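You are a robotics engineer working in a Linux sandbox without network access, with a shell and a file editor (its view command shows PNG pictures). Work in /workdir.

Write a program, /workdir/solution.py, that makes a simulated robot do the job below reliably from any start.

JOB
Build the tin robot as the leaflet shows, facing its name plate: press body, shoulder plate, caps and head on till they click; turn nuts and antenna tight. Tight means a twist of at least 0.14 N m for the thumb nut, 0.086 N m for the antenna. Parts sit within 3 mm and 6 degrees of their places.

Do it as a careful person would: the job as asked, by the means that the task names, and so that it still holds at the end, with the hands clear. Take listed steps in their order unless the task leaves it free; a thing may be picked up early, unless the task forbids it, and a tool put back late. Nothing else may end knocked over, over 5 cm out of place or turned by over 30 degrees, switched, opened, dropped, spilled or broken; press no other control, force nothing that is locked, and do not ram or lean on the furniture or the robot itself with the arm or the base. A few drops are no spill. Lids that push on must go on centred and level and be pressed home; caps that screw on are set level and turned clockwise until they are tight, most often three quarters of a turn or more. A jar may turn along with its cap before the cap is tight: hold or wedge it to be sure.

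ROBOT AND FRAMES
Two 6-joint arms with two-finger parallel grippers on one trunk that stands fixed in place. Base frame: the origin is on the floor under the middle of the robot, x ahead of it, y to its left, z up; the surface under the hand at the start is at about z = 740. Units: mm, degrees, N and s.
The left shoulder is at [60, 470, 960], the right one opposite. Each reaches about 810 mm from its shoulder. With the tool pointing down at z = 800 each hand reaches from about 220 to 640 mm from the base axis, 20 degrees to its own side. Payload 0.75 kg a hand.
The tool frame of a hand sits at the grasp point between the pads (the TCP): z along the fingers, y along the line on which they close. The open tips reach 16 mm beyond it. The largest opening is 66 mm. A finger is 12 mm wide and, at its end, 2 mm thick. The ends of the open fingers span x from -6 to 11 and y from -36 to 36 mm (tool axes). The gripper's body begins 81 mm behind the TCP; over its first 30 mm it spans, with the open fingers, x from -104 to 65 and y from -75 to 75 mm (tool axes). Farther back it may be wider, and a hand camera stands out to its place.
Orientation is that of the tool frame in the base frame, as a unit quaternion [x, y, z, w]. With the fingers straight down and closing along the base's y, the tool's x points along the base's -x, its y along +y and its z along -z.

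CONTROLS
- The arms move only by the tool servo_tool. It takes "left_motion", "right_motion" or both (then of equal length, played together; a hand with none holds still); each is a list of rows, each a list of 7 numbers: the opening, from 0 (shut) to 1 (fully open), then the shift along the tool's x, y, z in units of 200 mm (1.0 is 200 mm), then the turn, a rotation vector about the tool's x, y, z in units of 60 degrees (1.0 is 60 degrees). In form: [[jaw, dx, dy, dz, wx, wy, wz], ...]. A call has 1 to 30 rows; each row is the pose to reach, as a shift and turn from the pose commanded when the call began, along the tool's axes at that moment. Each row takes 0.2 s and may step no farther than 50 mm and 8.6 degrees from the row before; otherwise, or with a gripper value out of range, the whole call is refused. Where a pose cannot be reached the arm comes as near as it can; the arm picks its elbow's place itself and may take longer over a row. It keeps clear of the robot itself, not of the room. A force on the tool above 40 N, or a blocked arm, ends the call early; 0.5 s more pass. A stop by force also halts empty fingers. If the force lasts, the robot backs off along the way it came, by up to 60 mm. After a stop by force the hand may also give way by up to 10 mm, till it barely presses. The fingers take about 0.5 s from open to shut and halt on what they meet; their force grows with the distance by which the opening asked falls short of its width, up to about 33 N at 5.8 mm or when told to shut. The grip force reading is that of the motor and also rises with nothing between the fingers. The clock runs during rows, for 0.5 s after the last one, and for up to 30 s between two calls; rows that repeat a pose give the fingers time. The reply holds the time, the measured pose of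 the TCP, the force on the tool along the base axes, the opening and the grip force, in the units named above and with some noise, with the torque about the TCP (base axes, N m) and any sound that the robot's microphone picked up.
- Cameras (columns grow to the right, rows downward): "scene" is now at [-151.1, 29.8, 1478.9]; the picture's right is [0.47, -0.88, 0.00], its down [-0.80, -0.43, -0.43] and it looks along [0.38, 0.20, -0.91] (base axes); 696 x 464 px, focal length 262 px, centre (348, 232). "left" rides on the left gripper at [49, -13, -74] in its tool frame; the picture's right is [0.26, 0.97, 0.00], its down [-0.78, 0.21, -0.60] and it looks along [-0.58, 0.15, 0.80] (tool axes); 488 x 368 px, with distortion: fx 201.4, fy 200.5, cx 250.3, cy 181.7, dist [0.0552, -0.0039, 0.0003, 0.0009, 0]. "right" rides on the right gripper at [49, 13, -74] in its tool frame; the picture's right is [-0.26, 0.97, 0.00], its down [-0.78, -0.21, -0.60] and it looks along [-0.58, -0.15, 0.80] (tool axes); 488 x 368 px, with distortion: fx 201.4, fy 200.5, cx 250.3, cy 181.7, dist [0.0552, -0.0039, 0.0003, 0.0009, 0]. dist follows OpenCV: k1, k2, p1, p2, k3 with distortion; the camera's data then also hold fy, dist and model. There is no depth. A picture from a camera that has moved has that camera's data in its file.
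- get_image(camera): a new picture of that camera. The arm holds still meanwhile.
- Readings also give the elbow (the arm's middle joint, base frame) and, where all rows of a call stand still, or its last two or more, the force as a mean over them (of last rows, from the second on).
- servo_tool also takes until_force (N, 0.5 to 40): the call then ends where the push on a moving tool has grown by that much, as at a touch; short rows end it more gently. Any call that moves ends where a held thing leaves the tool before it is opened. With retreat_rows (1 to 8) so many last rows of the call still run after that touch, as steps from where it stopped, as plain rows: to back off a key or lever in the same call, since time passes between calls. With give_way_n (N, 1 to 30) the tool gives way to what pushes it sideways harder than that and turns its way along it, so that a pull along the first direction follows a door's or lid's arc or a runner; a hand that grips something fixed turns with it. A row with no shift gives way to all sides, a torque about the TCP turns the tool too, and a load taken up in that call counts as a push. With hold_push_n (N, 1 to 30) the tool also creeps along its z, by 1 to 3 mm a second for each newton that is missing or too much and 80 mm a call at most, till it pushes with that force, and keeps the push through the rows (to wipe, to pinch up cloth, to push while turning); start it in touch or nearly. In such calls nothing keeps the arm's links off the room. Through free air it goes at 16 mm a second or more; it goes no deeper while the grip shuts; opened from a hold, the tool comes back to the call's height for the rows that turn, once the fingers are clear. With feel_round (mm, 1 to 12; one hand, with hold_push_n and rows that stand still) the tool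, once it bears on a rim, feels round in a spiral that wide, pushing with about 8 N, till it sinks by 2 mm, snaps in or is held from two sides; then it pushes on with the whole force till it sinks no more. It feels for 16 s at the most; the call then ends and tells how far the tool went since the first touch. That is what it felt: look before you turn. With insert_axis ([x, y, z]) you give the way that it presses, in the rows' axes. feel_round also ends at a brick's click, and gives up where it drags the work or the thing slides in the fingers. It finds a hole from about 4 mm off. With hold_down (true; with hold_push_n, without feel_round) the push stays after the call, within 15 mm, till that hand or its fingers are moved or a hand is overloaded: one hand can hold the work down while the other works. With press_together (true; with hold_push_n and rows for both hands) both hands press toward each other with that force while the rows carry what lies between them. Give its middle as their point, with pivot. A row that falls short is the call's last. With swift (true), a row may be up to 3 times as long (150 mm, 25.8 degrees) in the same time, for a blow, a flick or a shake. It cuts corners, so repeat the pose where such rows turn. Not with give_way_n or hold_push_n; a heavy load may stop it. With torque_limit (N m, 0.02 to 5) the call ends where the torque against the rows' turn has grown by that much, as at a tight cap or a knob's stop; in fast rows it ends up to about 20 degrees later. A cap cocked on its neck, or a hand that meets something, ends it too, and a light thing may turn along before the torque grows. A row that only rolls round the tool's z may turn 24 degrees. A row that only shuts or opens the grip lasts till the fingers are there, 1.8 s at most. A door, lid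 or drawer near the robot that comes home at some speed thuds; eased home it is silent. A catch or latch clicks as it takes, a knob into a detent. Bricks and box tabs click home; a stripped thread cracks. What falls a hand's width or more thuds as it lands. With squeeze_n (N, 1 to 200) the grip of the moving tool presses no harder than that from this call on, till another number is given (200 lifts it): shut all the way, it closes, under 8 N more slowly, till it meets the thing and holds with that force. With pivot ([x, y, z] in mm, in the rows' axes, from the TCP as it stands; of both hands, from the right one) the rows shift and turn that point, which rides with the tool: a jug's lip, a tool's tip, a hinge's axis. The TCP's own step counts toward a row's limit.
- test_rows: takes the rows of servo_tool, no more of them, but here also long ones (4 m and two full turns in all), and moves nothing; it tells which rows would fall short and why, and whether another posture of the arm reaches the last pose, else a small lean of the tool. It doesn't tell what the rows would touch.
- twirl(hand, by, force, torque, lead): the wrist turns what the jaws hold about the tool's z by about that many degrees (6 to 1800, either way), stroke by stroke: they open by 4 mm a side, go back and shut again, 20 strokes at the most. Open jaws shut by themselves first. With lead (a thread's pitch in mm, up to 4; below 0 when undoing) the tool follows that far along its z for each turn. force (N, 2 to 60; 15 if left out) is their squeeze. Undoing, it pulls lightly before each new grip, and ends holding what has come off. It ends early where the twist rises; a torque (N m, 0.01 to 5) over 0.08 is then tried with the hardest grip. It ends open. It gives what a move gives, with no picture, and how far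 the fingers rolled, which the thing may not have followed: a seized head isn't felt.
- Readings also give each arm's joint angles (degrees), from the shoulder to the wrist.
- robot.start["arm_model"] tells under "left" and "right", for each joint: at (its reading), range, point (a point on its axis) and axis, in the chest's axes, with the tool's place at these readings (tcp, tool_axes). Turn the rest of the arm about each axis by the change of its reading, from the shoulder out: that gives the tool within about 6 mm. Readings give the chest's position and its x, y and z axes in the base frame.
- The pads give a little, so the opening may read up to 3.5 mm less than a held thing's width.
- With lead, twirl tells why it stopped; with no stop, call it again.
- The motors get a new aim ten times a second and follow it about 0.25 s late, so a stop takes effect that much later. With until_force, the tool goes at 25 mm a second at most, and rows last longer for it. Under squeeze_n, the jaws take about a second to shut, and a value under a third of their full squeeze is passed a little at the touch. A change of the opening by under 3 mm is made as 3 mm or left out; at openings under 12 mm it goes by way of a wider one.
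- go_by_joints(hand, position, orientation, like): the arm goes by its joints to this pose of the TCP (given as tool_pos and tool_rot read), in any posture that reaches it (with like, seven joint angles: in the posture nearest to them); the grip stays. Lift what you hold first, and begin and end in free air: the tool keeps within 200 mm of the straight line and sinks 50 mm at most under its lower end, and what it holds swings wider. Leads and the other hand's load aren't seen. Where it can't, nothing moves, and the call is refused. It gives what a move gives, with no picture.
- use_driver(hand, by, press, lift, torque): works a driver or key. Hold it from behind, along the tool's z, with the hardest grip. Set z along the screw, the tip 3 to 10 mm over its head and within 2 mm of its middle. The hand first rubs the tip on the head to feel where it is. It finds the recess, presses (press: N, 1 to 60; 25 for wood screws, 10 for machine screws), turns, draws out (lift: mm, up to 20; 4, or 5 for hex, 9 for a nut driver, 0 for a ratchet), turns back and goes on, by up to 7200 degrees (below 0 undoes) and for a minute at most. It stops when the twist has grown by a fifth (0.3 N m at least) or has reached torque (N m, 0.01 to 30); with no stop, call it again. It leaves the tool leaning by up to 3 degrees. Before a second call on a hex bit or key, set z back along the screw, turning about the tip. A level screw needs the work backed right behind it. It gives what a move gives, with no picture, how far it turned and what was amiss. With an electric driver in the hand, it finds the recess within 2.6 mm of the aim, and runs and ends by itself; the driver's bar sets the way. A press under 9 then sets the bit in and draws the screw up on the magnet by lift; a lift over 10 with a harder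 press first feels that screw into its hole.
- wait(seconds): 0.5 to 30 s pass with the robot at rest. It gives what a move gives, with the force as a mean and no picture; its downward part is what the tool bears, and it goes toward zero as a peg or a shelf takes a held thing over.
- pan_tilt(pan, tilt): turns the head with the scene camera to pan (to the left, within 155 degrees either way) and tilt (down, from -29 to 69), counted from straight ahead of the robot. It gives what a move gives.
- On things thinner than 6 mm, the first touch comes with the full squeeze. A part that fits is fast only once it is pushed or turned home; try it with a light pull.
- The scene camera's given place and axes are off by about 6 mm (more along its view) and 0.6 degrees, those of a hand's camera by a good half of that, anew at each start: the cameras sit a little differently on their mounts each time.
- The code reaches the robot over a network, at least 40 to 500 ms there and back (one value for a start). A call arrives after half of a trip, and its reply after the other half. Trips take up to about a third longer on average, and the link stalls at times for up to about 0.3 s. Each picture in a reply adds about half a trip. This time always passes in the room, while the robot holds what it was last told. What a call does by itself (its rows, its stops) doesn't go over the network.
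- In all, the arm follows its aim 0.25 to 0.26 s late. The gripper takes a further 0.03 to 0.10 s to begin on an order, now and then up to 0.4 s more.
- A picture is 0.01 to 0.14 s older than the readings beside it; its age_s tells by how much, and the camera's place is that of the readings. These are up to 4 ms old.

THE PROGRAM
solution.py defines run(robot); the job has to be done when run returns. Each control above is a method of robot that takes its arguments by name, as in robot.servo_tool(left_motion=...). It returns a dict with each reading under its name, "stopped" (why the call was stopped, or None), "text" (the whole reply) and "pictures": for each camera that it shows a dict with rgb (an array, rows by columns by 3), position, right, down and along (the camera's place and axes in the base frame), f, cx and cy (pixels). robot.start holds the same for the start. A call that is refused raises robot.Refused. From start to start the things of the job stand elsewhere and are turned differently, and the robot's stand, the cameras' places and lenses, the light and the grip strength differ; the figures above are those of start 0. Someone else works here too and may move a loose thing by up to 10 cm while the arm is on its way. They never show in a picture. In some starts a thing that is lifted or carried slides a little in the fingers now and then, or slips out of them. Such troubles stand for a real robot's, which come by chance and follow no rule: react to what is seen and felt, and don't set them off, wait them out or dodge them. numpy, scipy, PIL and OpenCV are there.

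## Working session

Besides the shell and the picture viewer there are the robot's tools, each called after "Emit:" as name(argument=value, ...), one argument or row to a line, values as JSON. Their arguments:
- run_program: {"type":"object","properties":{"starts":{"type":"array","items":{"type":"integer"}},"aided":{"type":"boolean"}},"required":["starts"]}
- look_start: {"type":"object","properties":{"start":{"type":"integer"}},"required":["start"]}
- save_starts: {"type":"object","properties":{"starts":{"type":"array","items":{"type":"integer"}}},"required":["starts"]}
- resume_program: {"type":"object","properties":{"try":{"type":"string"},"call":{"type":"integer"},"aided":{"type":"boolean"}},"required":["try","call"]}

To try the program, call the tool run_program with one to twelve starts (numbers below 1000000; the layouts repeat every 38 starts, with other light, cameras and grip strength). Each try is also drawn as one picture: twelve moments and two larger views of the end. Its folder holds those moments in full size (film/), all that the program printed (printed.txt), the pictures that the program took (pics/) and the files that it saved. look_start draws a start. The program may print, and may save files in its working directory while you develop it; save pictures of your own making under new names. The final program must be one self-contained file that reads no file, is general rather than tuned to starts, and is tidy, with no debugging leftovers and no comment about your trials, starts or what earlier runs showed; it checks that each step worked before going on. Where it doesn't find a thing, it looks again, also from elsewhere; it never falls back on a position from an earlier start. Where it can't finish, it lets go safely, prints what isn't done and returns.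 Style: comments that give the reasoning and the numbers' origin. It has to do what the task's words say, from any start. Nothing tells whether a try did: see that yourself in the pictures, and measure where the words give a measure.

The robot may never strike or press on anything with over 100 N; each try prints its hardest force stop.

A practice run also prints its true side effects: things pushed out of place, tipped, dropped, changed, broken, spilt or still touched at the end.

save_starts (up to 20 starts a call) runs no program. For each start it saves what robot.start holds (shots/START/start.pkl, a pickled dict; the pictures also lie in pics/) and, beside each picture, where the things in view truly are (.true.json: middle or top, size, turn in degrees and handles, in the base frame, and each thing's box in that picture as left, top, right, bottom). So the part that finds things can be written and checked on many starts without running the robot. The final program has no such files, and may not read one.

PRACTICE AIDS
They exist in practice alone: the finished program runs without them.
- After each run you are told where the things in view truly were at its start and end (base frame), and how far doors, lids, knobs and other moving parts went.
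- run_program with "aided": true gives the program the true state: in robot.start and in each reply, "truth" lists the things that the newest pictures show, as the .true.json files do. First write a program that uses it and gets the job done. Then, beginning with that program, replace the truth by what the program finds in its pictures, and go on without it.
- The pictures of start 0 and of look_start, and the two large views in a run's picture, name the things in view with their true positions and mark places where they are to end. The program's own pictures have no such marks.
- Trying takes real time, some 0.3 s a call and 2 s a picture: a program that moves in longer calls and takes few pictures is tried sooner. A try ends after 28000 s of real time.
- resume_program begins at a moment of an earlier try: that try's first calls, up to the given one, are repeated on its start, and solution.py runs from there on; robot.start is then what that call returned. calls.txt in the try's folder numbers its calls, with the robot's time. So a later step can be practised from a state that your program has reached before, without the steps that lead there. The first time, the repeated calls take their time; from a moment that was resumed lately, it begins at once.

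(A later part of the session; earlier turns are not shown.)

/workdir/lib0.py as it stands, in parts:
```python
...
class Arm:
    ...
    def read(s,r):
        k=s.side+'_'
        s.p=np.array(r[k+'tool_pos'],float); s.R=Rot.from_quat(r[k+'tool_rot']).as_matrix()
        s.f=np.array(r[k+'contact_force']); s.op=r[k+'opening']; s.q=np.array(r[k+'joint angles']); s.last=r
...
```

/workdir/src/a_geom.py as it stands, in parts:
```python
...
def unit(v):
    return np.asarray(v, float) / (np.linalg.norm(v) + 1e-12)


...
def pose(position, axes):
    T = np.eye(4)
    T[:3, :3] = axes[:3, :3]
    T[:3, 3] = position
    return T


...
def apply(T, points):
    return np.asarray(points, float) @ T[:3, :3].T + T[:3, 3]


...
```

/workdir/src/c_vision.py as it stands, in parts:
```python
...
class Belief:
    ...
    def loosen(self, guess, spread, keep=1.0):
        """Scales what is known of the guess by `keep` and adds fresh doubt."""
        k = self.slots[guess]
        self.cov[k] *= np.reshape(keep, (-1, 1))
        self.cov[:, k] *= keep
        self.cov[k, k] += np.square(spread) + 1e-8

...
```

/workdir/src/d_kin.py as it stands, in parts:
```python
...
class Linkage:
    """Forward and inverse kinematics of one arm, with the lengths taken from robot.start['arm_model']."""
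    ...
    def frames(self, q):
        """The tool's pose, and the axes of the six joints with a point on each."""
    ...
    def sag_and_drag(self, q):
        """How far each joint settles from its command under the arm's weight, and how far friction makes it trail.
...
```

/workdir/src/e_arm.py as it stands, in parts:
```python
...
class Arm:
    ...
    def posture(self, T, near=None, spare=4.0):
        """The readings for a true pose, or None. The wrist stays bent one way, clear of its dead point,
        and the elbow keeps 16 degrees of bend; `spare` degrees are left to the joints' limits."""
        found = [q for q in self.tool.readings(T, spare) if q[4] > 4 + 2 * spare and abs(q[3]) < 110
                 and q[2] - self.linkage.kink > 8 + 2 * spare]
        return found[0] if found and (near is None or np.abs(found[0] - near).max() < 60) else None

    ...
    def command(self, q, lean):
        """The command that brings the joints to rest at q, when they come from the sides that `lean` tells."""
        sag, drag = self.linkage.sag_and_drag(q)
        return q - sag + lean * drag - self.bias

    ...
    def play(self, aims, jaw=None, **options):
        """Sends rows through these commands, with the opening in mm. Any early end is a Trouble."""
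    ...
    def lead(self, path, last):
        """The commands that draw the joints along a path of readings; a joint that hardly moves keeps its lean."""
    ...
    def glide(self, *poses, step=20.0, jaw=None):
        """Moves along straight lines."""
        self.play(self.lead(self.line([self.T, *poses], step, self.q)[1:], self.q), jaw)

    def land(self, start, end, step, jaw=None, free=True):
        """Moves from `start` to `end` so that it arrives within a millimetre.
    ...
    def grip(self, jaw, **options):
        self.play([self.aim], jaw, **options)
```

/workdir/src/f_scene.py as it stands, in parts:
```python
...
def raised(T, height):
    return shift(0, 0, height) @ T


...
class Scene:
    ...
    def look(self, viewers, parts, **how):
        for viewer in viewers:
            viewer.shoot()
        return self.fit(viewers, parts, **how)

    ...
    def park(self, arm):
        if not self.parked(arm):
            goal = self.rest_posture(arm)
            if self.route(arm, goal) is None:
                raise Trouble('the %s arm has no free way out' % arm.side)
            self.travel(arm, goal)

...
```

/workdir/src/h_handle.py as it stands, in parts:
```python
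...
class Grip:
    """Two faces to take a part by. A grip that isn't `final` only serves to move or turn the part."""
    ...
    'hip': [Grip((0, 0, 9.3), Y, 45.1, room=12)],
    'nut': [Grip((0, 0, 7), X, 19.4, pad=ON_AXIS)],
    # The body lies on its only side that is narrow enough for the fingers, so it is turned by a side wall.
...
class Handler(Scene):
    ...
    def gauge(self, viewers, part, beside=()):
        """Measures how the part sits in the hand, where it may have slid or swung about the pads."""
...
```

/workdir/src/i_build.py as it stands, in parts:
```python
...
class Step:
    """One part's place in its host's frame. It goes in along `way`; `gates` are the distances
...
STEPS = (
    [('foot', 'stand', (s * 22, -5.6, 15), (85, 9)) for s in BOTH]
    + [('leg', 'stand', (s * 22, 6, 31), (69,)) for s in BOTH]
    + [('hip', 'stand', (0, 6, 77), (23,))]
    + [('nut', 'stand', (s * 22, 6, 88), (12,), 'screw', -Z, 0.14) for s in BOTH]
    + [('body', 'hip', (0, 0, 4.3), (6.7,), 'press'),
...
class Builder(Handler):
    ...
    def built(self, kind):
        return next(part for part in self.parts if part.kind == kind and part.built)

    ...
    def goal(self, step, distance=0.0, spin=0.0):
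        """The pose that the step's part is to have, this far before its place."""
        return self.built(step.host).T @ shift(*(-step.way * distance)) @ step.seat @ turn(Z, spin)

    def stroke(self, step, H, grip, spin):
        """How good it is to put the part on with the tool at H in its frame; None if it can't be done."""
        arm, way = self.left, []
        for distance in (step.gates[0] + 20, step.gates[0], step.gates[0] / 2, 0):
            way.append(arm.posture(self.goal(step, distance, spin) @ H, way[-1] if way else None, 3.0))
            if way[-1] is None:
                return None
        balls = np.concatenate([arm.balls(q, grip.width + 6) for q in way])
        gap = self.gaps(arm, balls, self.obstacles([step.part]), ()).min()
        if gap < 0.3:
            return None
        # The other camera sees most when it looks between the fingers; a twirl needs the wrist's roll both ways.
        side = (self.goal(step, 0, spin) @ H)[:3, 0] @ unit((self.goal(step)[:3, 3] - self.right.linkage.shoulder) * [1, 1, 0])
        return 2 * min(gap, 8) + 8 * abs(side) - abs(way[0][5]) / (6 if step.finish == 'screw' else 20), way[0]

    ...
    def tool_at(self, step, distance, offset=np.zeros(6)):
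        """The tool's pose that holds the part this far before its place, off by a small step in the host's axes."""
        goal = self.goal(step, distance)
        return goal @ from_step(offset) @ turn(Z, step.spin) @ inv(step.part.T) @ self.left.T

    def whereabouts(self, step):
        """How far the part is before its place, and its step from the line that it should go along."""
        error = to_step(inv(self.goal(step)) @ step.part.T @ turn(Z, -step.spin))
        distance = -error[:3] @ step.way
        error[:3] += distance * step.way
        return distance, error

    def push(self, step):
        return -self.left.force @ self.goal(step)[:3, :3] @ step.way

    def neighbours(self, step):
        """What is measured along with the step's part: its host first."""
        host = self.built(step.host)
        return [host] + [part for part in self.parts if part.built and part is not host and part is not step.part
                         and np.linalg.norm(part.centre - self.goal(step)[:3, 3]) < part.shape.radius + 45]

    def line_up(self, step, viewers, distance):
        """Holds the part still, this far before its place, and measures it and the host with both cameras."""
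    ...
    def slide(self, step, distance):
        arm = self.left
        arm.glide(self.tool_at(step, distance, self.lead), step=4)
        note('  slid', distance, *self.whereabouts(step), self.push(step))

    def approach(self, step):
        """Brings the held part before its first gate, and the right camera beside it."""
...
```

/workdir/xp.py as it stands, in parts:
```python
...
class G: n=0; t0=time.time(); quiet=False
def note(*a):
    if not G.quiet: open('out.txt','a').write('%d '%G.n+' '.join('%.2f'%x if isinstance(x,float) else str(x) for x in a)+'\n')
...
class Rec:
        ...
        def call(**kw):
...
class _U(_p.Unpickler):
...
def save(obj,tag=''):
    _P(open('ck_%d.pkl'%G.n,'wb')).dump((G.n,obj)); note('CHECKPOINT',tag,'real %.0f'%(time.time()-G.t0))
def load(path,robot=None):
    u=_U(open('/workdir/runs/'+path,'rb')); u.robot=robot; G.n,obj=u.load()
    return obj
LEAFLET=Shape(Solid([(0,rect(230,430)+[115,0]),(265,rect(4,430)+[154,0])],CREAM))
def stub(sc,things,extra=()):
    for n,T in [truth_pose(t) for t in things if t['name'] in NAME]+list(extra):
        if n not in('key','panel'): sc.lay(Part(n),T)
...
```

```bash
cd /workdir; python - <<'E'
p='src/i_build.py'; s=open(p).read()
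s=s.replace("(s * 22, -5.6, 15), (85, 9))","(s * 22, -5.6, 15.5), (84.5, 73, 8.5))").replace("(s * 22, 6, 31), (69,))","(s * 22, 6, 31.5), (68.5, 57))").replace("(0, 6, 77), (23,))","(0, 6, 77.5), (22.5, 11))").replace("(s * 22, 6, 88), (12,)","(s * 22, 6, 88.5), (11.5,)")
s=s.replace("        if gap < 0.3:\n","        if gap < -1:\n")
open(p,'w').write(s)
p='src/h_handle.py'; s=open(p).read()
s=s.replace("'nut': [Grip((0, 0, 7)","'nut': [Grip((0, 0, 8.5)")
open(p,'w').write(s)
p='xp.py'; s=open(p).read()
s=s.replace("""    u=_U(open('/workdir/runs/'+path,'rb')); u.robot=robot; G.n,obj=u.load()
""","""    u=_U(open('/workdir/runs/'+path,'rb')); u.robot=robot; G.n,obj=u.load()
    new=[Step(*s) for s in STEPS]
    for a,b in zip(obj.steps,new):
        a.__dict__.update({k:v for k,v in b.__dict__.items() if k not in('part','spin')})
""")
s+='''def tr(robot,name,sc=None):
    robot.get_image(camera='right'); 
    note('TRUTH',[(t['centre'],t['yaw'],t['tilt'],t['foot_top_z']) for t in robot.truth if name in t['name']])
'''
open(p,'w').write(s)
E
cat > solution.py <<'E'
import sys; sys.path.insert(0,'/workdir')
from xp import *
def run(robot):
    robot=Rec(robot); sc=load('022_start4/ck_176.pkl',robot); L,R=sc.arms
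    step=sc.steps[5]
    v=sc.approach(step); sc.line_up(step,v,step.gates[0]+sc.HOVER); save(sc,'lined nut')
    sc.lead=np.zeros(6); gate=step.gates[0]
    for k in range(4):
        L.land(sc.tool_at(step,gate+5,sc.lead),sc.tool_at(step,gate-4.2,sc.lead),1.6,free=False)
        d,e=sc.whereabouts(step); note('peck',gate-d,sc.push(step),e); tr(robot,'nut')
        if d<gate-2.3: break
        sc.lead[:3]-=.5*e[:3]
    save(sc,'pecked')
    sc.slide(step,3); tr(robot,'nut'); sc.gauge(v,step.part,sc.neighbours(step)); note(sc.whereabouts(step)); save(sc,'slid')
    for k in range(3):
        L.call('twirl',hand='left',by=360,force=15,torque=0.18,lead=1.0); note(L.text); note(L.T[:3,3],L.q); tr(robot,'nut')
E
```

```text
(no output)
```

Emit:
resume_program(
  try="022_start4",
  call=176,
  aided=true,
)

```text
start 4: the program ran to its end; ended at 513 s after 18 calls; force stops 0; side effects: tin nut0 is still touched; tin hip is still touched; picture: runs/023_start4/film.png
truly, at the start (base frame, mm): robot stand middle [473.0, 48.0, 790.0], turned 89.0 degrees; robot foot middle [609.0, 535.0, 748.0], turned 17.0 degrees; robot leg middle [460.0, 176.0, 763.0], turned -55.0 degrees; robot foot middle [472.0, 274.0, 748.0], turned 100.0 degrees; robot leg middle [596.0, 176.0, 763.0], turned -75.0 degrees; hip plate middle [346.0, 111.0, 745.0], turned -47.0 degrees; spring motor middle [315.0, 293.0, 757.0], turned 157.0 degrees; chest panel middle [631.0, 401.0, 761.0], turned -84.0 degrees; winding key middle [639.0, 328.0, 763.0], turned -84.0 degrees; robot arm middle [423.0, -224.0, 748.0], turned -83.0 degrees; robot arm middle [579.0, 4.0, 748.0], turned -1.0 degrees; neck ring middle [418.0, -162.0, 745.0], turned -12.0 degrees; crown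 disc middle [647.0, 157.0, 745.0], turned -103.0 degrees; thumb nut middle [406.0, 301.0, 747.0], turned 54.0 degrees; thumb nut middle [534.0, 212.0, 747.0], turned -36.0 degrees; robot body middle [440.0, 504.0, 768.0], turned 105.0 degrees
truly, at the end (base frame, mm): robot stand middle [372.0, 181.0, 790.0], turned 77.0 degrees; robot foot middle [382.0, 201.0, 764.0], turned 77.0 degrees; robot leg middle [361.0, 161.0, 795.0], turned -110.0 degrees; robot foot middle [372.0, 158.0, 764.0], turned 77.0 degrees; robot leg middle [370.0, 204.0, 795.0], turned -132.0 degrees; hip plate middle [366.0, 183.0, 824.0], turned -102.0 degrees; spring motor middle [315.0, 293.0, 757.0], turned 157.0 degrees; chest panel middle [631.0, 401.0, 761.0], turned -84.0 degrees; winding key middle [639.0, 328.0, 763.0], turned -84.0 degrees; robot arm middle [423.0, -224.0, 748.0], turned -83.0 degrees; robot arm middle [579.0, 4.0, 748.0], turned -1.0 degrees; crown disc middle [647.0, 157.0, 745.0], turned -103.0 degrees; thumb nut middle [361.0, 161.0, 840.0], turned -155.0 degrees; thumb nut middle [534.0, 212.0, 747.0], turned -36.0 degrees; robot body middle [440.0, 504.0, 768.0], turned 105.0 degrees; shoulder plate middle [329.0, -38.0, 758.0], turned 65.0 degrees
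```

```bash
cd /workdir; cat runs/023_start4/out.txt | grep -v '^right_\|^chest\|^head'; cat runs/023_start4/printed.txt
```

```text
178     fit l nut 0.68/47 stand 0.84/121 leg 0.00/0 foot 0.00/0 leg 0.00/0 hip 0.76/295 jump 1.5
178   in hand [ 0.17 -0.48  0.79  0.13  0.    0.08] 17.70
182     fit lr nut 0.68/55 stand 0.83/188 leg 0.79/20 foot 0.72/77 leg 0.79/12 hip 0.76/402 jump 1.5
182   in hand [ 0.08 -0.29  1.08  0.06  0.21  0.14] 17.70
182   lined up 17.62 [-0.31  0.75  0.    0.37  0.07  0.23] [0.31 0.37 0.52 0.98 0.99 1.11]
182 CHECKPOINT lined nut real 211
183 peck 5.05 1.40 [ 0.12  0.43  0.    0.02 -0.24  0.18]
184 TRUTH [([362.0, 163.0, 842.0], 11.0, 0, [835.0, 849.0]), ([534.0, 212.0, 747.0], -36.0, 0, [740.0, 754.0])]
184 CHECKPOINT pecked real 218
185   slid 3 6.25 [ 0.14  0.34  0.    0.02 -0.25  0.18] 9.20
186 TRUTH [([362.0, 163.0, 842.0], 11.0, 0, [835.0, 849.0]), ([534.0, 212.0, 747.0], -36.0, 0, [740.0, 754.0])]
188     fit lr nut 0.65/55 stand 0.82/147 leg 0.76/20 foot 0.71/77 leg 0.80/13 hip 0.75/400 jump 2.3
188   in hand [ 0.1  -0.33  1.07 -0.2   0.18  0.18] 17.70
188 (np.float64(6.265747744270811), array([ 0.24, -0.26,  0.  , -0.19, -0.02,  0.23]))
188 CHECKPOINT slid real 227
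189   >> twirl fingers rolled: 281.0 | strokes: 7
189 time_s: 429.3
left_tool_pos: [357.8, 156.2, 846.0]
left_tool_rot: [0.933, -0.361, 0.013, 0.001]
left_contact_force: [0.2, 0.8, 0.8]
left_mean force: [0.09, 0.61, 1.39]
left_ft_torque: [0.0, -0.04, 0.02]
left_opening: 66.0
left_gripper_force: 0.1
left_joint angles: [46.7, 24.0, 0.0, 99.1, -0.7, 55.5, -175.2]
left_elbow: [181.1, 340.9, 1209.9]
fingers rolled: 281.0
strokes: 7
189 [358.88 162.13 846.07] [  46.75   24.04   99.1    -0.66   55.47 -175.19]
190 TRUTH [([360.0, 163.0, 841.0], 3.0, 0, [834.0, 848.0]), ([534.0, 212.0, 747.0], -36.0, 0, [740.0, 754.0])]
191   >> twirl fingers rolled: 119.0 | strokes: 3 | stopped: the grip shut on nothing
191 time_s: 509.4
left_tool_pos: [358.0, 154.4, 844.7]
left_tool_rot: [0.999, 0.037, 0.011, 0.004]
left_contact_force: [0.0, -0.5, 1.9]
left_mean force: [0.41, -0.82, 3.14]
left_ft_torque: [-0.1, 0.1, -0.19]
left_opening: 22.4
left_gripper_force: 28.2
left_joint angles: [47.0, 24.5, 0.0, 98.6, -0.8, 55.7, -128.4]
left_elbow: [182.2, 339.0, 1208.1]
fingers rolled: 119.0
strokes: 3
stopped: the grip shut on nothing
191 [358.51 160.08 844.73] [  46.94   24.52   98.59   -0.79   55.72 -128.38]
192 TRUTH [([361.0, 161.0, 840.0], -155.0, 0, [833.0, 847.0]), ([534.0, 212.0, 747.0], -36.0, 0, [740.0, 754.0])]
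193   >> twirl fingers rolled: 0.0 | strokes: 0 | stopped: the jaws are shut, and hold nothing
193 time_s: 512.2
left_tool_pos: [358.0, 154.5, 844.7]
left_tool_rot: [0.999, 0.037, 0.011, 0.004]
left_contact_force: [0.6, -1.4, 2.8]
left_mean force: [0.43, -1.27, 3.27]
left_ft_torque: [0.1, 0.08, -0.12]
left_opening: 22.6
left_gripper_force: 14.0
left_joint angles: [46.9, 24.5, 0.0, 98.7, -0.8, 55.6, -128.4]
left_elbow: [182.0, 340.2, 1207.9]
fingers rolled: 0.0
strokes: 0
stopped: the jaws are shut, and hold nothing
193 [358.51 160.19 844.73] [  46.93   24.5    98.62   -0.79   55.69 -128.39]
194 TRUTH [([361.0, 161.0, 840.0], -155.0, 0, [833.0, 847.0]), ([534.0, 212.0, 747.0], -36.0, 0, [740.0, 754.0])]
```

```bash
cd /workdir; grep -n '^#' runs/023_start4/log.txt | tail -12; cat runs/023_start4/calls.txt | tail -12
cat > solution.py <<'E'
import sys; sys.path.insert(0,'/workdir')
from xp import *
import re
def run(robot):
    robot=Rec(robot); sc=load('023_start4/ck_188.pkl',robot); L,R=sc.arms
    step=sc.steps[5]; sg=L.linkage.sign
    def show(t):
        M=re.search(r'left_ft_torque: (\[.*?\])',L.text).group(1)
        note(t,'q5 %.1f aim %.1f'%(L.q[5],L.aim[5]),L.T[:3,3],'F',L.force,'M',M,L.opening,L.grip_force,L.stopped)
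    def roll(by,rate,jaw,**kw):
        n=math.ceil(abs(by)/rate)
        L.call('servo_tool',left_motion=[[jaw/66,0,0,0,0,0,by*k/n/60] for k in range(1,n+1)],**kw)
        L.aim=L.aim+[0,0,0,0,0,sg*by]; L.jaw=jaw; show('roll %d'%by)
    note(sg,L.q); sc.park(R)
    z=6.25
    for k in range(8):
        L.grip(27)
        roll(sg*(-sg*150-L.aim[5]),23.5,27)
        L.glide(raised(L.T,-1.0 if k else 0),step=1) if k else None
        L.grip(0,squeeze_n=12); show('grip')
        roll(300,12,0,torque_limit=0.1)
        tr(robot,'nut')
        if L.stopped: break
    save(sc,'run down')
    for k in range(6): roll(3,1,0)
    tr(robot,'nut')
E
```

```text
75:#183 servo_tool {'left_motion': 8} real 5.0
97:#184 get_image {'camera': 'right'} real 1.4
99:#185 servo_tool {'left_motion': 1} real 3.7
121:#186 get_image {'camera': 'right'} real 1.5
123:#187 get_image {'camera': 'left'} real 1.7
125:#188 get_image {'camera': 'right'} real 1.8
127:#189 twirl {'hand': 'left', 'by': 360, 'force': 15, 'torque': 0.18, 'lead': 1.0} real 157.1
152:#190 get_image {'camera': 'right'} real 0.8
154:#191 twirl {'hand': 'left', 'by': 360, 'force': 15, 'torque': 0.18, 'lead': 1.0} real 144.2
180:#192 get_image {'camera': 'right'} real 2.3
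182:#193 twirl {'hand': 'left', 'by': 360, 'force': 15, 'torque': 0.18, 'lead': 1.0} real 9.2
208:#194 get_image {'camera': 'right'} real 1.8
183 340.6 s servo_tool
184 340.9 s get_image
185 342.1 s servo_tool
186 342.4 s get_image
187 342.8 s get_image
188 343.3 s get_image
189 429.3 s twirl
190 429.6 s get_image
191 509.4 s twirl
192 509.8 s get_image
193 512.2 s twirl
194 512.6 s get_image
```

Emit:
resume_program(
  try="023_start4",
  call=188,
  aided=true,
)

```text
start 4: the program ran to its end; ended at 402 s after 25 calls; force stops 0; side effects: tin nut0 is still touched; tin hip is still touched; picture: runs/024_start4/film.png
truly, at the start (base frame, mm): robot stand middle [473.0, 48.0, 790.0], turned 89.0 degrees; robot foot middle [609.0, 535.0, 748.0], turned 17.0 degrees; robot leg middle [460.0, 176.0, 763.0], turned -55.0 degrees; robot foot middle [472.0, 274.0, 748.0], turned 100.0 degrees; robot leg middle [596.0, 176.0, 763.0], turned -75.0 degrees; hip plate middle [346.0, 111.0, 745.0], turned -47.0 degrees; spring motor middle [315.0, 293.0, 757.0], turned 157.0 degrees; chest panel middle [631.0, 401.0, 761.0], turned -84.0 degrees; winding key middle [639.0, 328.0, 763.0], turned -84.0 degrees; robot arm middle [423.0, -224.0, 748.0], turned -83.0 degrees; robot arm middle [579.0, 4.0, 748.0], turned -1.0 degrees; neck ring middle [418.0, -162.0, 745.0], turned -12.0 degrees; crown disc middle [647.0, 157.0, 745.0], turned -103.0 degrees; thumb nut middle [406.0, 301.0, 747.0], turned 54.0 degrees; thumb nut middle [534.0, 212.0, 747.0], turned -36.0 degrees; robot body middle [440.0, 504.0, 768.0], turned 105.0 degrees
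truly, at the end (base frame, mm): robot stand middle [372.0, 182.0, 790.0], turned 75.0 degrees; robot foot middle [384.0, 202.0, 764.0], turned 76.0 degrees; robot leg middle [361.0, 162.0, 795.0], turned -113.0 degrees; robot foot middle [372.0, 159.0, 764.0], turned 75.0 degrees; robot leg middle [372.0, 205.0, 795.0], turned -135.0 degrees; hip plate middle [367.0, 184.0, 824.0], turned -106.0 degrees; spring motor middle [315.0, 293.0, 757.0], turned 157.0 degrees; chest panel middle [631.0, 401.0, 761.0], turned -84.0 degrees; winding key middle [639.0, 328.0, 763.0], turned -84.0 degrees; robot arm middle [423.0, -224.0, 748.0], turned -83.0 degrees; robot arm middle [579.0, 4.0, 748.0], turned -1.0 degrees; neck ring middle [418.0, -162.0, 745.0], turned -12.0 degrees; crown disc middle [647.0, 157.0, 745.0], turned -103.0 degrees; thumb nut middle [361.0, 162.0, 840.0], turned 154.0 degrees; robot body middle [440.0, 504.0, 768.0], turned 105.0 degrees; shoulder plate middle [329.0, -38.0, 758.0], turned 65.0 degrees
```

```bash
cd /workdir; cat runs/024_start4/out.txt | cut -c1-220; cat runs/024_start4/printed.txt
```

```text
188 -1.00 [ 45.96  23.11  99.22   0.14  55.9  -12.02]
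191 roll -162 q5 149.3 aim 150.0 [360.58 163.94 848.66] F [ 1.  -0.7  2. ] M [0.08, 0.01, -0.1] 27.60 0.10 None
192 grip q5 150.1 aim 150.0 [361.26 163.94 848.23] F [ 1.42 -0.24  2.17] M [0.03, -0.08, -0.02] 19.20 10.70 None
193 roll 300 q5 -149.5 aim -150.0 [360.78 164.49 847.25] F [-1.3  0.9  1. ] M [-0.15, -0.12, 0.04] 19.20 10.70 None
194 TRUTH [([362.0, 163.0, 841.0], 71.0, 0, [834.0, 848.0]), ([534.0, 212.0, 747.0], -36.0, 0, [740.0, 754.0])]
196 roll -300 q5 149.3 aim 150.0 [359.99 165.32 846.57] F [ 1.3 -1.6  1.5] M [0.01, 0.07, -0.03] 27.30 0.10 None
198 grip q5 148.9 aim 149.0 [361.06 165.   845.33] F [ 1.34 -0.11  2.02] M [-0.16, -0.07, 0.02] 18.70 11.10 None
199 roll 300 q5 -150.2 aim -151.0 [359.11 164.81 844.65] F [ 3.  -0.8  5.2] M [-0.01, 0.08, 0.17] 17.90 10.20 None
200 TRUTH [([361.0, 163.0, 840.0], 140.0, 0, [833.0, 847.0]), ([534.0, 212.0, 747.0], -36.0, 0, [740.0, 754.0])]
202 roll -300 q5 149.0 aim 150.0 [357.23 162.14 844.55] F [-0.3 -1.6  0.4] M [-0.06, -0.11, -0.1] 27.00 0.60 None
204 grip q5 148.7 aim 148.7 [360.69 163.   844.39] F [2.06 0.11 5.51] M [-0.06, 0.15, -0.03] 19.50 10.20 None
205   >> servo_tool stopped in row 7 (left hand): the torque grew by the amount asked; the commanded pose is now the measured one
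205 roll 300 q5 81.4 aim -151.3 [359.46 162.64 844.33] F [0.5 1.1 3.1] M [0.07, 0.12, -0.11] 19.50 10.90 stopped in row 7 (left hand): the torque grew by the amount asked; the commanded pose is now the measured one
206 TRUTH [([361.0, 162.0, 840.0], 170.0, 0, [833.0, 847.0]), ([534.0, 212.0, 747.0], -36.0, 0, [740.0, 754.0])]
206 CHECKPOINT run down real 184
207 roll 3 q5 79.8 aim -154.3 [359.35 162.62 844.34] F [-0.1  0.4  0.5] M [-0.09, -0.02, 0.16] 19.20 10.20 None
208 roll 3 q5 76.9 aim -157.3 [359.33 162.57 844.33] F [-0.3  0.2  0.1] M [-0.1, -0.08, 0.24] 19.20 10.20 None
209 roll 3 q5 73.7 aim -160.3 [359.32 162.62 844.34] F [-1.1 -0.2  1.3] M [-0.07, -0.01, 0.28] 19.20 9.90 None
210 roll 3 q5 70.7 aim -163.3 [359.31 162.68 844.34] F [-0.4  0.3  2.2] M [-0.09, -0.03, 0.26] 19.20 10.10 None
211 roll 3 q5 67.8 aim -166.3 [359.29 162.73 844.33] F [-0.6  1.6  1.5] M [-0.08, 0.01, 0.22] 19.20 10.40 None
212 roll 3 q5 64.8 aim -169.3 [359.19 162.7  844.34] F [0.2 0.6 1.9] M [-0.09, -0.07, 0.22] 19.20 10.10 None
213 TRUTH [([361.0, 162.0, 840.0], 154.0, 0, [833.0, 847.0]), ([534.0, 212.0, 747.0], -36.0, 0, [740.0, 754.0])]
```

```bash
cd /workdir; cat > solution.py <<'E'
import sys; sys.path.insert(0,'/workdir')
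from xp import *
import re
def run(robot):
    robot=Rec(robot); sc=load('023_start4/ck_188.pkl',robot); L,R=sc.arms
    step=sc.steps[5]; sg=L.linkage.sign
    def show(t):
        M=re.search(r'left_ft_torque: (\[.*?\])',L.text).group(1)
        note(t,'q5 %.1f aim %.1f'%(L.q[5],L.aim[5]),L.T[:3,3],'F',L.force,'M',M,L.opening,L.grip_force,L.stopped)
    def roll(by,rate,jaw,**kw):
        n=math.ceil(abs(by)/rate)
        L.call('servo_tool',left_motion=[[jaw/66,0,0,0,0,0,by*k/n/60] for k in range(1,n+1)],**kw)
        L.aim=L.aim+[0,0,0,0,0,sg*by]; L.jaw=jaw; show('roll %d'%by)
        if L.stopped: L.aim[5]=L.q[5]
    sc.park(R)
    def target():
        G=sc.goal(step); x=L.T[:3,0]; z=-G[:3,2]; x=unit(x-z*(x@z))
        return pose(apply(G,[0,0,6+16.2]),np.c_[x,np.cross(z,x),z])
    for k in range(9):
        L.grip(27)
        if np.linalg.norm(target()[:3,3]-L.T[:3,3])>1.5 or not k:
            T=target(); L.land(raised(T,6),T,2,free=False); L.lean*=0; L.play([L.command(L.q,L.lean)]); show('landed'); note(T[:3,3])
        roll(sg*(-sg*160-L.aim[5]),23.5,27)
        L.grip(0,squeeze_n=12); show('grip')
        roll(320,12,0,torque_limit=0.1)
        tr(robot,'nut')
        if L.stopped: break
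    save(sc,'run down')
    L.grip(0,squeeze_n=200); show('hard')
    for k in range(12): roll(2+k//2,1,0)
    tr(robot,'nut')
E
```

```text
(no output)
```

Emit:
resume_program(
  try="023_start4",
  call=188,
  aided=true,
)

```text
start 4: the program ran to its end; ended at 547 s after 78 calls; force stops 0; side effects: tin nut0 is still touched; picture: runs/025_start4/film.png
truly, at the start (base frame, mm): robot stand middle [473.0, 48.0, 790.0], turned 89.0 degrees; robot foot middle [609.0, 535.0, 748.0], turned 17.0 degrees; robot leg middle [460.0, 176.0, 763.0], turned -55.0 degrees; robot foot middle [472.0, 274.0, 748.0], turned 100.0 degrees; robot leg middle [596.0, 176.0, 763.0], turned -75.0 degrees; hip plate middle [346.0, 111.0, 745.0], turned -47.0 degrees; spring motor middle [315.0, 293.0, 757.0], turned 157.0 degrees; chest panel middle [631.0, 401.0, 761.0], turned -84.0 degrees; winding key middle [639.0, 328.0, 763.0], turned -84.0 degrees; robot arm middle [423.0, -224.0, 748.0], turned -83.0 degrees; robot arm middle [579.0, 4.0, 748.0], turned -1.0 degrees; neck ring middle [418.0, -162.0, 745.0], turned -12.0 degrees; crown disc middle [647.0, 157.0, 745.0], turned -103.0 degrees; thumb nut middle [406.0, 301.0, 747.0], turned 54.0 degrees; thumb nut middle [534.0, 212.0, 747.0], turned -36.0 degrees; robot body middle [440.0, 504.0, 768.0], turned 105.0 degrees
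truly, at the end (base frame, mm): robot stand middle [368.0, 175.0, 790.0], turned 75.0 degrees; robot foot middle [380.0, 195.0, 764.0], turned 76.0 degrees; robot leg middle [357.0, 156.0, 795.0], turned -111.0 degrees; robot foot middle [369.0, 152.0, 764.0], turned 75.0 degrees; hip plate middle [363.0, 177.0, 823.0], turned -104.0 degrees; spring motor middle [315.0, 293.0, 757.0], turned 157.0 degrees; robot arm middle [423.0, -224.0, 748.0], turned -83.0 degrees; robot arm middle [579.0, 4.0, 748.0], turned -1.0 degrees; neck ring middle [418.0, -162.0, 745.0], turned -12.0 degrees; crown disc middle [647.0, 157.0, 745.0], turned -103.0 degrees; thumb nut middle [357.0, 155.0, 836.0], turned 108.0 degrees; thumb nut middle [534.0, 212.0, 747.0], turned -36.0 degrees; robot body middle [440.0, 504.0, 768.0], turned 105.0 degrees; shoulder plate middle [329.0, -38.0, 758.0], turned 65.0 degrees; shoulder cap middle [534.0, -101.0, 747.0], turned 76.0 degrees; shoulder cap middle [658.0, -227.0, 747.0], turned 142.0 degrees
```

```bash
cd /workdir; cat runs/025_start4/out.txt | cut -c1-220; cat runs/025_start4/printed.txt
```

```text
192 landed q5 -12.5 aim -12.5 [358.75 164.56 850.8 ] F [-0.3 -0.1 -1.6] M [0.03, 0.07, 0.01] 27.60 0.10 None
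192 [360.83 163.13 850.67]
193 roll -172 q5 159.6 aim 160.0 [360.64 164.41 850.6 ] F [ 1.3 -1.2 -1.8] M [0.04, 0.06, -0.05] 27.60 0.10 None
194 grip q5 160.0 aim 160.0 [360.94 164.42 850.7 ] F [ 0.28 -0.69 -0.39] M [0.07, 0.01, 0.03] 18.70 10.60 None
195 roll 320 q5 -159.8 aim -160.0 [360.04 164.78 850.23] F [-1.3  1.1 -0.5] M [-0.05, -0.09, 0.05] 18.70 9.90 None
196 TRUTH [([362.0, 163.0, 841.0], 49.0, 0, [834.0, 848.0]), ([534.0, 212.0, 747.0], -36.0, 0, [740.0, 754.0])]
199 landed q5 -160.1 aim -160.2 [362.13 162.48 850.71] F [-0.3  1.6 -1.3] M [0.02, 0.07, 0.03] 26.80 0.00 None
199 [360.83 163.13 850.67]
200 roll -320 q5 159.5 aim 160.0 [364.21 164.17 851.2 ] F [ 0.5  0.5 -2. ] M [-0.02, -0.02, -0.05] 26.80 0.10 None
201 grip q5 159.8 aim 160.0 [362.   162.08 851.08] F [ 0.38 -1.11 -0.31] M [0.1, 0.1, -0.1] 19.00 9.50 None
202 roll 320 q5 -159.3 aim -160.0 [358.93 157.71 851.22] F [-3.2 -0.9  0.2] M [-0.1, -0.14, 0.11] 17.40 9.90 None
203 TRUTH [([355.0, 158.0, 841.0], -147.0, 0, [834.0, 848.0]), ([534.0, 212.0, 747.0], -36.0, 0, [740.0, 754.0])]
206 landed q5 -160.2 aim -160.2 [360.9  162.08 851.89] F [-0.9  1.3 -2.5] M [-0.06, -0.08, 0.01] 27.80 0.90 None
206 [360.83 163.13 850.67]
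207 roll -320 q5 159.0 aim 160.0 [358.54 161.72 852.34] F [-3.9  1.8 -1.1] M [-0.03, -0.06, -0.07] 27.80 1.60 None
208 grip q5 160.1 aim 160.0 [355.27 158.47 852.34] F [-3.31 -0.44 -0.08] M [0.05, 0.15, -0.04] 17.90 10.90 None
209 roll 320 q5 -159.6 aim -160.0 [357.31 157.81 851.84] F [ 0.  -3.9  0.3] M [0.09, 0.05, 0.1] 17.90 9.60 None
210 TRUTH [([357.0, 156.0, 840.0], 88.0, 0, [833.0, 847.0]), ([534.0, 212.0, 747.0], -36.0, 0, [740.0, 754.0])]
213 landed q5 -159.8 aim -159.8 [359.74 160.61 852.17] F [ 1.2 -1.6 -1.5] M [0.02, 0.09, 0.0] 27.00 0.50 None
213 [360.83 163.13 850.67]
214 roll -319 q5 159.2 aim 160.0 [359.39 160.63 852.5 ] F [-1.4  1.  -0.5] M [0.08, 0.04, -0.1] 27.00 0.20 None
215 grip q5 159.8 aim 160.0 [356.57 157.65 852.67] F [-2.48 -0.18  0.17] M [0.13, 0.11, -0.02] 18.20 9.70 None
216 roll 320 q5 -159.6 aim -160.0 [356.46 157.54 852.16] F [-1.3 -2.4 -0.8] M [0.1, 0.07, 0.13] 17.90 10.00 None
217 TRUTH [([357.0, 156.0, 840.0], -140.0, 0, [833.0, 847.0]), ([534.0, 212.0, 747.0], -36.0, 0, [740.0, 754.0])]
220 landed q5 -160.4 aim -160.4 [358.16 161.71 851.26] F [ 0.7 -1.  -0.7] M [0.02, -0.03, 0.02] 27.00 0.50 None
220 [360.83 163.13 850.67]
221 roll -320 q5 159.3 aim 160.0 [359.07 161.41 851.55] F [ 1.3 -1.4 -1. ] M [0.05, -0.02, -0.06] 27.00 0.20 None
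222 grip q5 159.9 aim 160.0 [356.28 158.84 851.55] F [-1.53 -0.82 -0.63] M [-0.16, 0.01, -0.08] 18.50 10.20 None
223 roll 320 q5 -159.5 aim -160.0 [354.48 158.46 851.38] F [-2.5  0.2 -0.9] M [0.06, 0.12, 0.07] 17.90 10.10 None
224 TRUTH [([357.0, 156.0, 839.0], -49.0, 0, [832.0, 846.0]), ([534.0, 212.0, 747.0], -36.0, 0, [740.0, 754.0])]
227 landed q5 -160.6 aim -160.4 [359.61 160.29 850.85] F [-1.6  0.8 -1.3] M [-0.03, -0.05, 0.03] 27.00 0.20 None
227 [360.83 163.13 850.67]
228 roll -320 q5 159.1 aim 160.0 [359.85 160.01 851.17] F [ 0.5 -0.5 -0.5] M [0.01, 0.03, -0.07] 27.00 0.90 None
229 grip q5 159.8 aim 160.0 [356.66 157.55 851.28] F [-1.03 -1.35  0.29] M [0.12, 0.14, -0.02] 17.90 10.50 None
230 roll 320 q5 -159.0 aim -160.0 [355.88 157.95 850.89] F [-1.7 -1.6 -0.1] M [0.08, 0.06, 0.13] 17.90 10.10 None
231 TRUTH [([357.0, 156.0, 838.0], 87.0, 0, [831.0, 845.0]), ([534.0, 212.0, 747.0], -36.0, 0, [740.0, 754.0])]
234 landed q5 -159.9 aim -159.9 [359.05 161.02 851.9 ] F [-0.7  0.4  0.1] M [0.07, 0.04, 0.01] 27.30 0.10 None
234 [360.83 163.13 850.67]
235 roll -319 q5 159.4 aim 160.0 [359.29 160.53 852.2 ] F [-1.1  0.   0. ] M [-0.05, -0.05, -0.07] 27.30 0.80 None
236 grip q5 160.0 aim 160.0 [356.29 157.46 852.08] F [-1.6  -1.22 -0.44] M [-0.14, 0.08, -0.01] 17.90 10.90 None
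237 roll 320 q5 -159.3 aim -160.0 [355.98 157.85 851.57] F [-1.7 -0.9  0.2] M [0.01, 0.03, 0.08] 17.90 10.80 None
238 TRUTH [([357.0, 156.0, 838.0], -138.0, 0, [831.0, 845.0]), ([534.0, 212.0, 747.0], -36.0, 0, [740.0, 754.0])]
241 landed q5 -160.4 aim -160.4 [359.15 160.71 851.27] F [-1.3  0.  -1.9] M [0.03, 0.06, -0.03] 27.30 0.50 None
241 [360.83 163.13 850.67]
242 roll -320 q5 159.4 aim 160.0 [359.87 159.62 851.44] F [ 0.4 -1.3 -1. ] M [0.0, -0.01, -0.08] 27.30 0.50 None
243 grip q5 159.9 aim 160.0 [356.47 157.05 851.44] F [-1.74 -1.45 -0.26] M [-0.11, 0.07, 0.01] 17.90 10.80 None
244 roll 320 q5 -159.3 aim -160.0 [356.46 157.44 851.14] F [-1.4 -2.2  0.1] M [0.08, 0.05, 0.05] 17.90 10.60 None
245 TRUTH [([357.0, 156.0, 837.0], -4.0, 0, [830.0, 844.0]), ([534.0, 212.0, 747.0], -36.0, 0, [740.0, 754.0])]
248 landed q5 -160.6 aim -160.7 [358.95 160.71 851.38] F [ 0.4 -2.3 -1. ] M [0.06, 0.02, 0.04] 27.00 0.00 None
248 [360.83 163.13 850.67]
249 roll -320 q5 159.3 aim 160.0 [359.58 161.03 851.8 ] F [-0.5 -0.7 -1.4] M [0.01, -0.01, -0.08] 27.30 0.80 None
250 grip q5 160.0 aim 160.0 [356.08 158.26 851.99] F [-1.54 -1.26 -0.35] M [0.03, 0.03, -0.04] 17.90 10.20 None
251 roll 320 q5 -159.8 aim -160.0 [355.37 158.15 851.39] F [-2.1 -0.8  0. ] M [0.15, 0.06, 0.05] 17.90 10.20 None
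252 TRUTH [([357.0, 156.0, 836.0], 131.0, 0, [829.0, 843.0]), ([534.0, 212.0, 747.0], -36.0, 0, [740.0, 754.0])]
252 CHECKPOINT run down real 508
253 hard q5 -159.8 aim -160.0 [355.47 158.15 851.29] F [-1.28 -1.49  0.29] M [0.04, 0.14, 0.01] 17.40 28.40 None
254 roll 2 q5 -161.9 aim -162.0 [355.51 158.17 851.3 ] F [-1.1 -1.9 -0.2] M [0.12, 0.12, 0.07] 17.40 27.90 None
255 roll 2 q5 -163.7 aim -164.0 [355.52 158.17 851.29] F [-1.5 -2.5  0.2] M [0.12, 0.1, 0.09] 17.40 27.80 None
256 roll 3 q5 -166.6 aim -167.0 [355.57 158.28 851.29] F [-1.7 -1.6 -0.2] M [0.12, 0.16, 0.04] 17.40 27.70 None
257 roll 3 q5 -169.7 aim -170.0 [355.62 158.29 851.28] F [-1.9 -1.2 -0.6] M [0.15, 0.11, 0.05] 17.40 28.10 None
258 roll 4 q5 -173.7 aim -174.0 [355.67 158.3  851.28] F [-1.1 -0.9  0.4] M [0.06, 0.05, 0.07] 17.40 28.10 None
259 roll 4 q5 -174.9 aim -178.0 [355.68 158.24 851.32] F [-2.3  0.2  0.2] M [-0.14, 0.19, 0.11] 17.40 28.30 None
260   >> servo_tool left hand out of reach, approached as far as the arm can: row 5 (row 5: joint 6 at its end (1 is at the shoulder); short by 3.0 mm and 3.0 degrees)
260 roll 5 q5 -174.9 aim -183.0 [355.49 157.91 851.5 ] F [-2.4  2.5 -0.1] M [-0.23, 0.24, 0.03] 17.70 28.00 left hand out of reach, approached as far as the arm can
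261   >> servo_tool left hand out of reach, approached as far as the arm can: row 4 (row 4: joint 6 at its end (1 is at the shoulder); short by 3.0 mm and 3.0 degrees)
261 roll 5 q5 -174.9 aim -179.9 [355.4  157.56 851.55] F [0.7 0.3 0.1] M [-0.18, 0.26, 0.06] 17.70 27.80 left hand out of reach, approached as far as the arm can
262   >> servo_tool left hand out of reach, approached as far as the arm can: row 4 (row 4: joint 6 at its end (1 is at the shoulder); short by 3.0 mm and 3.0 degrees)
262 roll 6 q5 -175.2 aim -180.9 [355.23 157.33 851.73] F [ 2.4 -0.2 -0.2] M [-0.21, 0.28, 0.03] 17.70 28.00 left hand out of reach, approached as far as the arm can
263   >> servo_tool left hand out of reach, approached as far as the arm can: row 4 (row 4: joint 6 at its end (1 is at the shoulder); short by 3.0 mm and 3.0 degrees)
263 roll 6 q5 -175.2 aim -181.2 [354.99 157.27 851.8 ] F [ 1.3  2.1 -0.3] M [-0.26, 0.29, 0.03] 17.70 27.80 left hand out of reach, approached as far as the arm can
264   >> servo_tool left hand out of reach, approached as far as the arm can: row 4 (row 4: joint 6 at its end (1 is at the shoulder); short by 3.0 mm and 3.0 degrees)
264 roll 7 q5 -175.2 aim -182.2 [354.83 157.11 851.87] F [3.3 0.9 2.1] M [-0.08, 0.37, 0.11] 17.90 28.20 left hand out of reach, approached as far as the arm can
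265   >> servo_tool left hand out of reach, approached as far as the arm can: row 4 (row 4: joint 6 at its end (1 is at the shoulder); short by 3.0 mm and 3.0 degrees)
265 roll 7 q5 -175.3 aim -182.2 [354.69 156.75 852.03] F [4.2 1.4 2.8] M [-0.08, 0.38, 0.12] 17.90 28.00 left hand out of reach, approached as far as the arm can
266 TRUTH [([357.0, 155.0, 836.0], 108.0, 0, [829.0, 843.0]), ([534.0, 212.0, 747.0], -36.0, 0, [740.0, 754.0])]
```

```bash
cd /workdir; cat > t2.py <<'E'
from xp import *
import glob
start=pickle.load(open('shots/4/start.pkl','rb'))
LK=[Linkage(start,'right'),Linkage(start,'left')]
D=np.concatenate([np.loadtxt(f,ndmin=2) for f in sorted(glob.glob('runs/0*/joints.txt')) if int(f[5:8])>=17 and int(f[5:8]) not in (20,24,25)])
D=D[D[:,2]>0]; print(len(D))
q,aim,lean,tau=D[:,3:9],D[:,9:15],D[:,15:21],D[:,21:27]
F=[];old=[]
for d,qq in zip(D,q):
    lk=LK[int(d[1])]; T,ax,pt=lk.frames(qq)
    masses=np.array([pt[2],pt[3],T[:3,3]]); lev=np.cross(masses[None]-pt[:,None],ax[:,None])[...,2]/300
    off=np.cross(T[:3,0],ax)[:,2]
    F.append(np.c_[lev,off]); old.append(lk.sag_and_drag(qq))
F=np.array(F); old=np.array(old); e=q-aim
res0=e-old[:,0]+lean*old[:,1]
from scipy.optimize import least_squares
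for j in range(6):
    cols={0:[],1:[0,1,2],2:[1,2],3:[2,3],4:[2,3],5:[3]}[j]
    A=np.c_[np.ones(len(q)),-lean[:,j],F[:,j][:,cols]]
    if j in(1,2): A=np.c_[A,-lean[:,j]*np.abs(F[:,j,2])]
    r=least_squares(lambda x:A@x-e[:,j],np.zeros(A.shape[1]),loss='soft_l1',f_scale=.05)
    print(j,'old mad %.3f new mad %.3f p90 %.3f'%(np.median(np.abs(res0[:,j]-np.median(res0[:,j]))),np.median(np.abs(r.fun)),np.percentile(np.abs(r.fun),90)),r.x, 'give',np.polyfit(tau[:,j],e[:,j]-A[:,2:2+len(cols)]@r.x[2:2+len(cols)],1))
E
python t2.py
```

```text
138
0 old mad 0.081 new mad 0.074 p90 0.239 [0.   0.26] give [ 0.17 -0.09]
1 old mad 0.162 new mad 0.140 p90 0.347 [-0.28  0.14  0.15  1.22 -0.34  0.43] give [ 0.33 -0.36]
2 old mad 0.186 new mad 0.150 p90 0.538 [ 0.31  0.05 -0.91  1.04  0.47] give [0.16 0.02]
3 old mad 0.122 new mad 0.106 p90 0.263 [-0.01  0.06  0.82 -0.04] give [ 0.19 -0.05]
4 old mad 0.161 new mad 0.144 p90 0.543 [0.06 0.09 0.25 0.08] give [0.08 0.2 ]
5 old mad 0.162 new mad 0.128 p90 0.442 [ 0.03  0.19 -1.16] give [3.85 0.07]
```

```bash
cd /workdir; cat > solution.py <<'E'
import sys; sys.path.insert(0,'/workdir')
from xp import *
import re
def run(robot):
    robot=Rec(robot); sc=load('025_start4/ck_252.pkl',robot); L,R=sc.arms
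    step=sc.steps[5]; sg=L.linkage.sign
    def show(t):
        M=re.search(r'left_ft_torque: (\[.*?\])',L.text).group(1)
        note(t,'q5 %.1f aim %.1f'%(L.q[5],L.aim[5]),L.T[:3,3],'F',L.force,'M',M,L.opening,L.grip_force,L.stopped)
    def roll(by,rate,jaw,**kw):
        n=math.ceil(abs(by)/rate)
        L.call('servo_tool',left_motion=[[jaw/66,0,0,0,0,0,by*k/n/60] for k in range(1,n+1)],**kw)
        L.aim=L.aim+[0,0,0,0,0,sg*by]; L.jaw=jaw; show('roll %d'%by)
        if L.stopped: L.aim[5]=L.q[5]
    def target():
        G=sc.goal(step); x=L.T[:3,0]; z=-G[:3,2]; x=unit(x-z*(x@z))
        return pose(apply(G,[0,0,6+16.2]),np.c_[x,np.cross(z,x),z])
    sc.put(step.part,sc.built('stand'),step.seat,[.3,.3,1,.3,.3,1]); step.part.built=True
    st=sc.built('stand')
    for k in range(2):
        L.grip(34)
        roll(sg*(-sg*160-L.aim[5]),23.5,34)
        sc.belief.loosen(st.guess,[3,3,0,0,0,2]); sc.look([L],[sc.built('hip'),st,step.part],reaches=(10,5,2),search=20); note(st.T[:3,3],sc.whereabouts(step))
        T=target(); L.land(raised(T,6),T,2,free=False); show('landed'); note(T[:3,3]); L.lean*=0; L.aim=L.aim; L.play([L.command(L.posture(T),L.lean)],0,squeeze_n=20); L.grip(0); show('grip')
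        roll(300,12,0,torque_limit=0.08)
        tr(robot,'nut')
        if L.stopped: break
    save(sc,'run down')
    L.grip(0,squeeze_n=200); show('hard')
    for k in range(12): roll(2+k//2,1,0)
    tr(robot,'nut')
E
```

```text
(no output)
```

Emit:
resume_program(
  try="025_start4",
  call=252,
  aided=true,
)

```text
start 4: the program ran to its end; ended at 567 s after 22 calls; force stops 0; side effects: tin nut0 is still touched; picture: runs/026_start4/film.png
truly, at the start (base frame, mm): robot stand middle [473.0, 48.0, 790.0], turned 89.0 degrees; robot foot middle [609.0, 535.0, 748.0], turned 17.0 degrees; robot leg middle [460.0, 176.0, 763.0], turned -55.0 degrees; robot foot middle [472.0, 274.0, 748.0], turned 100.0 degrees; robot leg middle [596.0, 176.0, 763.0], turned -75.0 degrees; hip plate middle [346.0, 111.0, 745.0], turned -47.0 degrees; spring motor middle [315.0, 293.0, 757.0], turned 157.0 degrees; chest panel middle [631.0, 401.0, 761.0], turned -84.0 degrees; winding key middle [639.0, 328.0, 763.0], turned -84.0 degrees; robot arm middle [423.0, -224.0, 748.0], turned -83.0 degrees; robot arm middle [579.0, 4.0, 748.0], turned -1.0 degrees; neck ring middle [418.0, -162.0, 745.0], turned -12.0 degrees; crown disc middle [647.0, 157.0, 745.0], turned -103.0 degrees; thumb nut middle [406.0, 301.0, 747.0], turned 54.0 degrees; thumb nut middle [534.0, 212.0, 747.0], turned -36.0 degrees; robot body middle [440.0, 504.0, 768.0], turned 105.0 degrees
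truly, at the end (base frame, mm): robot stand middle [368.0, 175.0, 790.0], turned 75.0 degrees; robot foot middle [380.0, 195.0, 764.0], turned 76.0 degrees; robot leg middle [357.0, 156.0, 795.0], turned -112.0 degrees; robot foot middle [369.0, 152.0, 764.0], turned 75.0 degrees; robot leg middle [368.0, 198.0, 795.0], turned -135.0 degrees; hip plate middle [363.0, 177.0, 823.0], turned -105.0 degrees; spring motor middle [315.0, 293.0, 757.0], turned 157.0 degrees; robot arm middle [423.0, -224.0, 748.0], turned -83.0 degrees; robot arm middle [579.0, 4.0, 748.0], turned -1.0 degrees; neck ring middle [418.0, -162.0, 745.0], turned -12.0 degrees; crown disc middle [647.0, 157.0, 745.0], turned -103.0 degrees; thumb nut middle [357.0, 155.0, 836.0], turned -57.0 degrees; thumb nut middle [534.0, 212.0, 747.0], turned -36.0 degrees; robot body middle [440.0, 504.0, 768.0], turned 105.0 degrees; shoulder plate middle [329.0, -38.0, 758.0], turned 65.0 degrees; shoulder cap middle [534.0, -101.0, 747.0], turned 76.0 degrees
```

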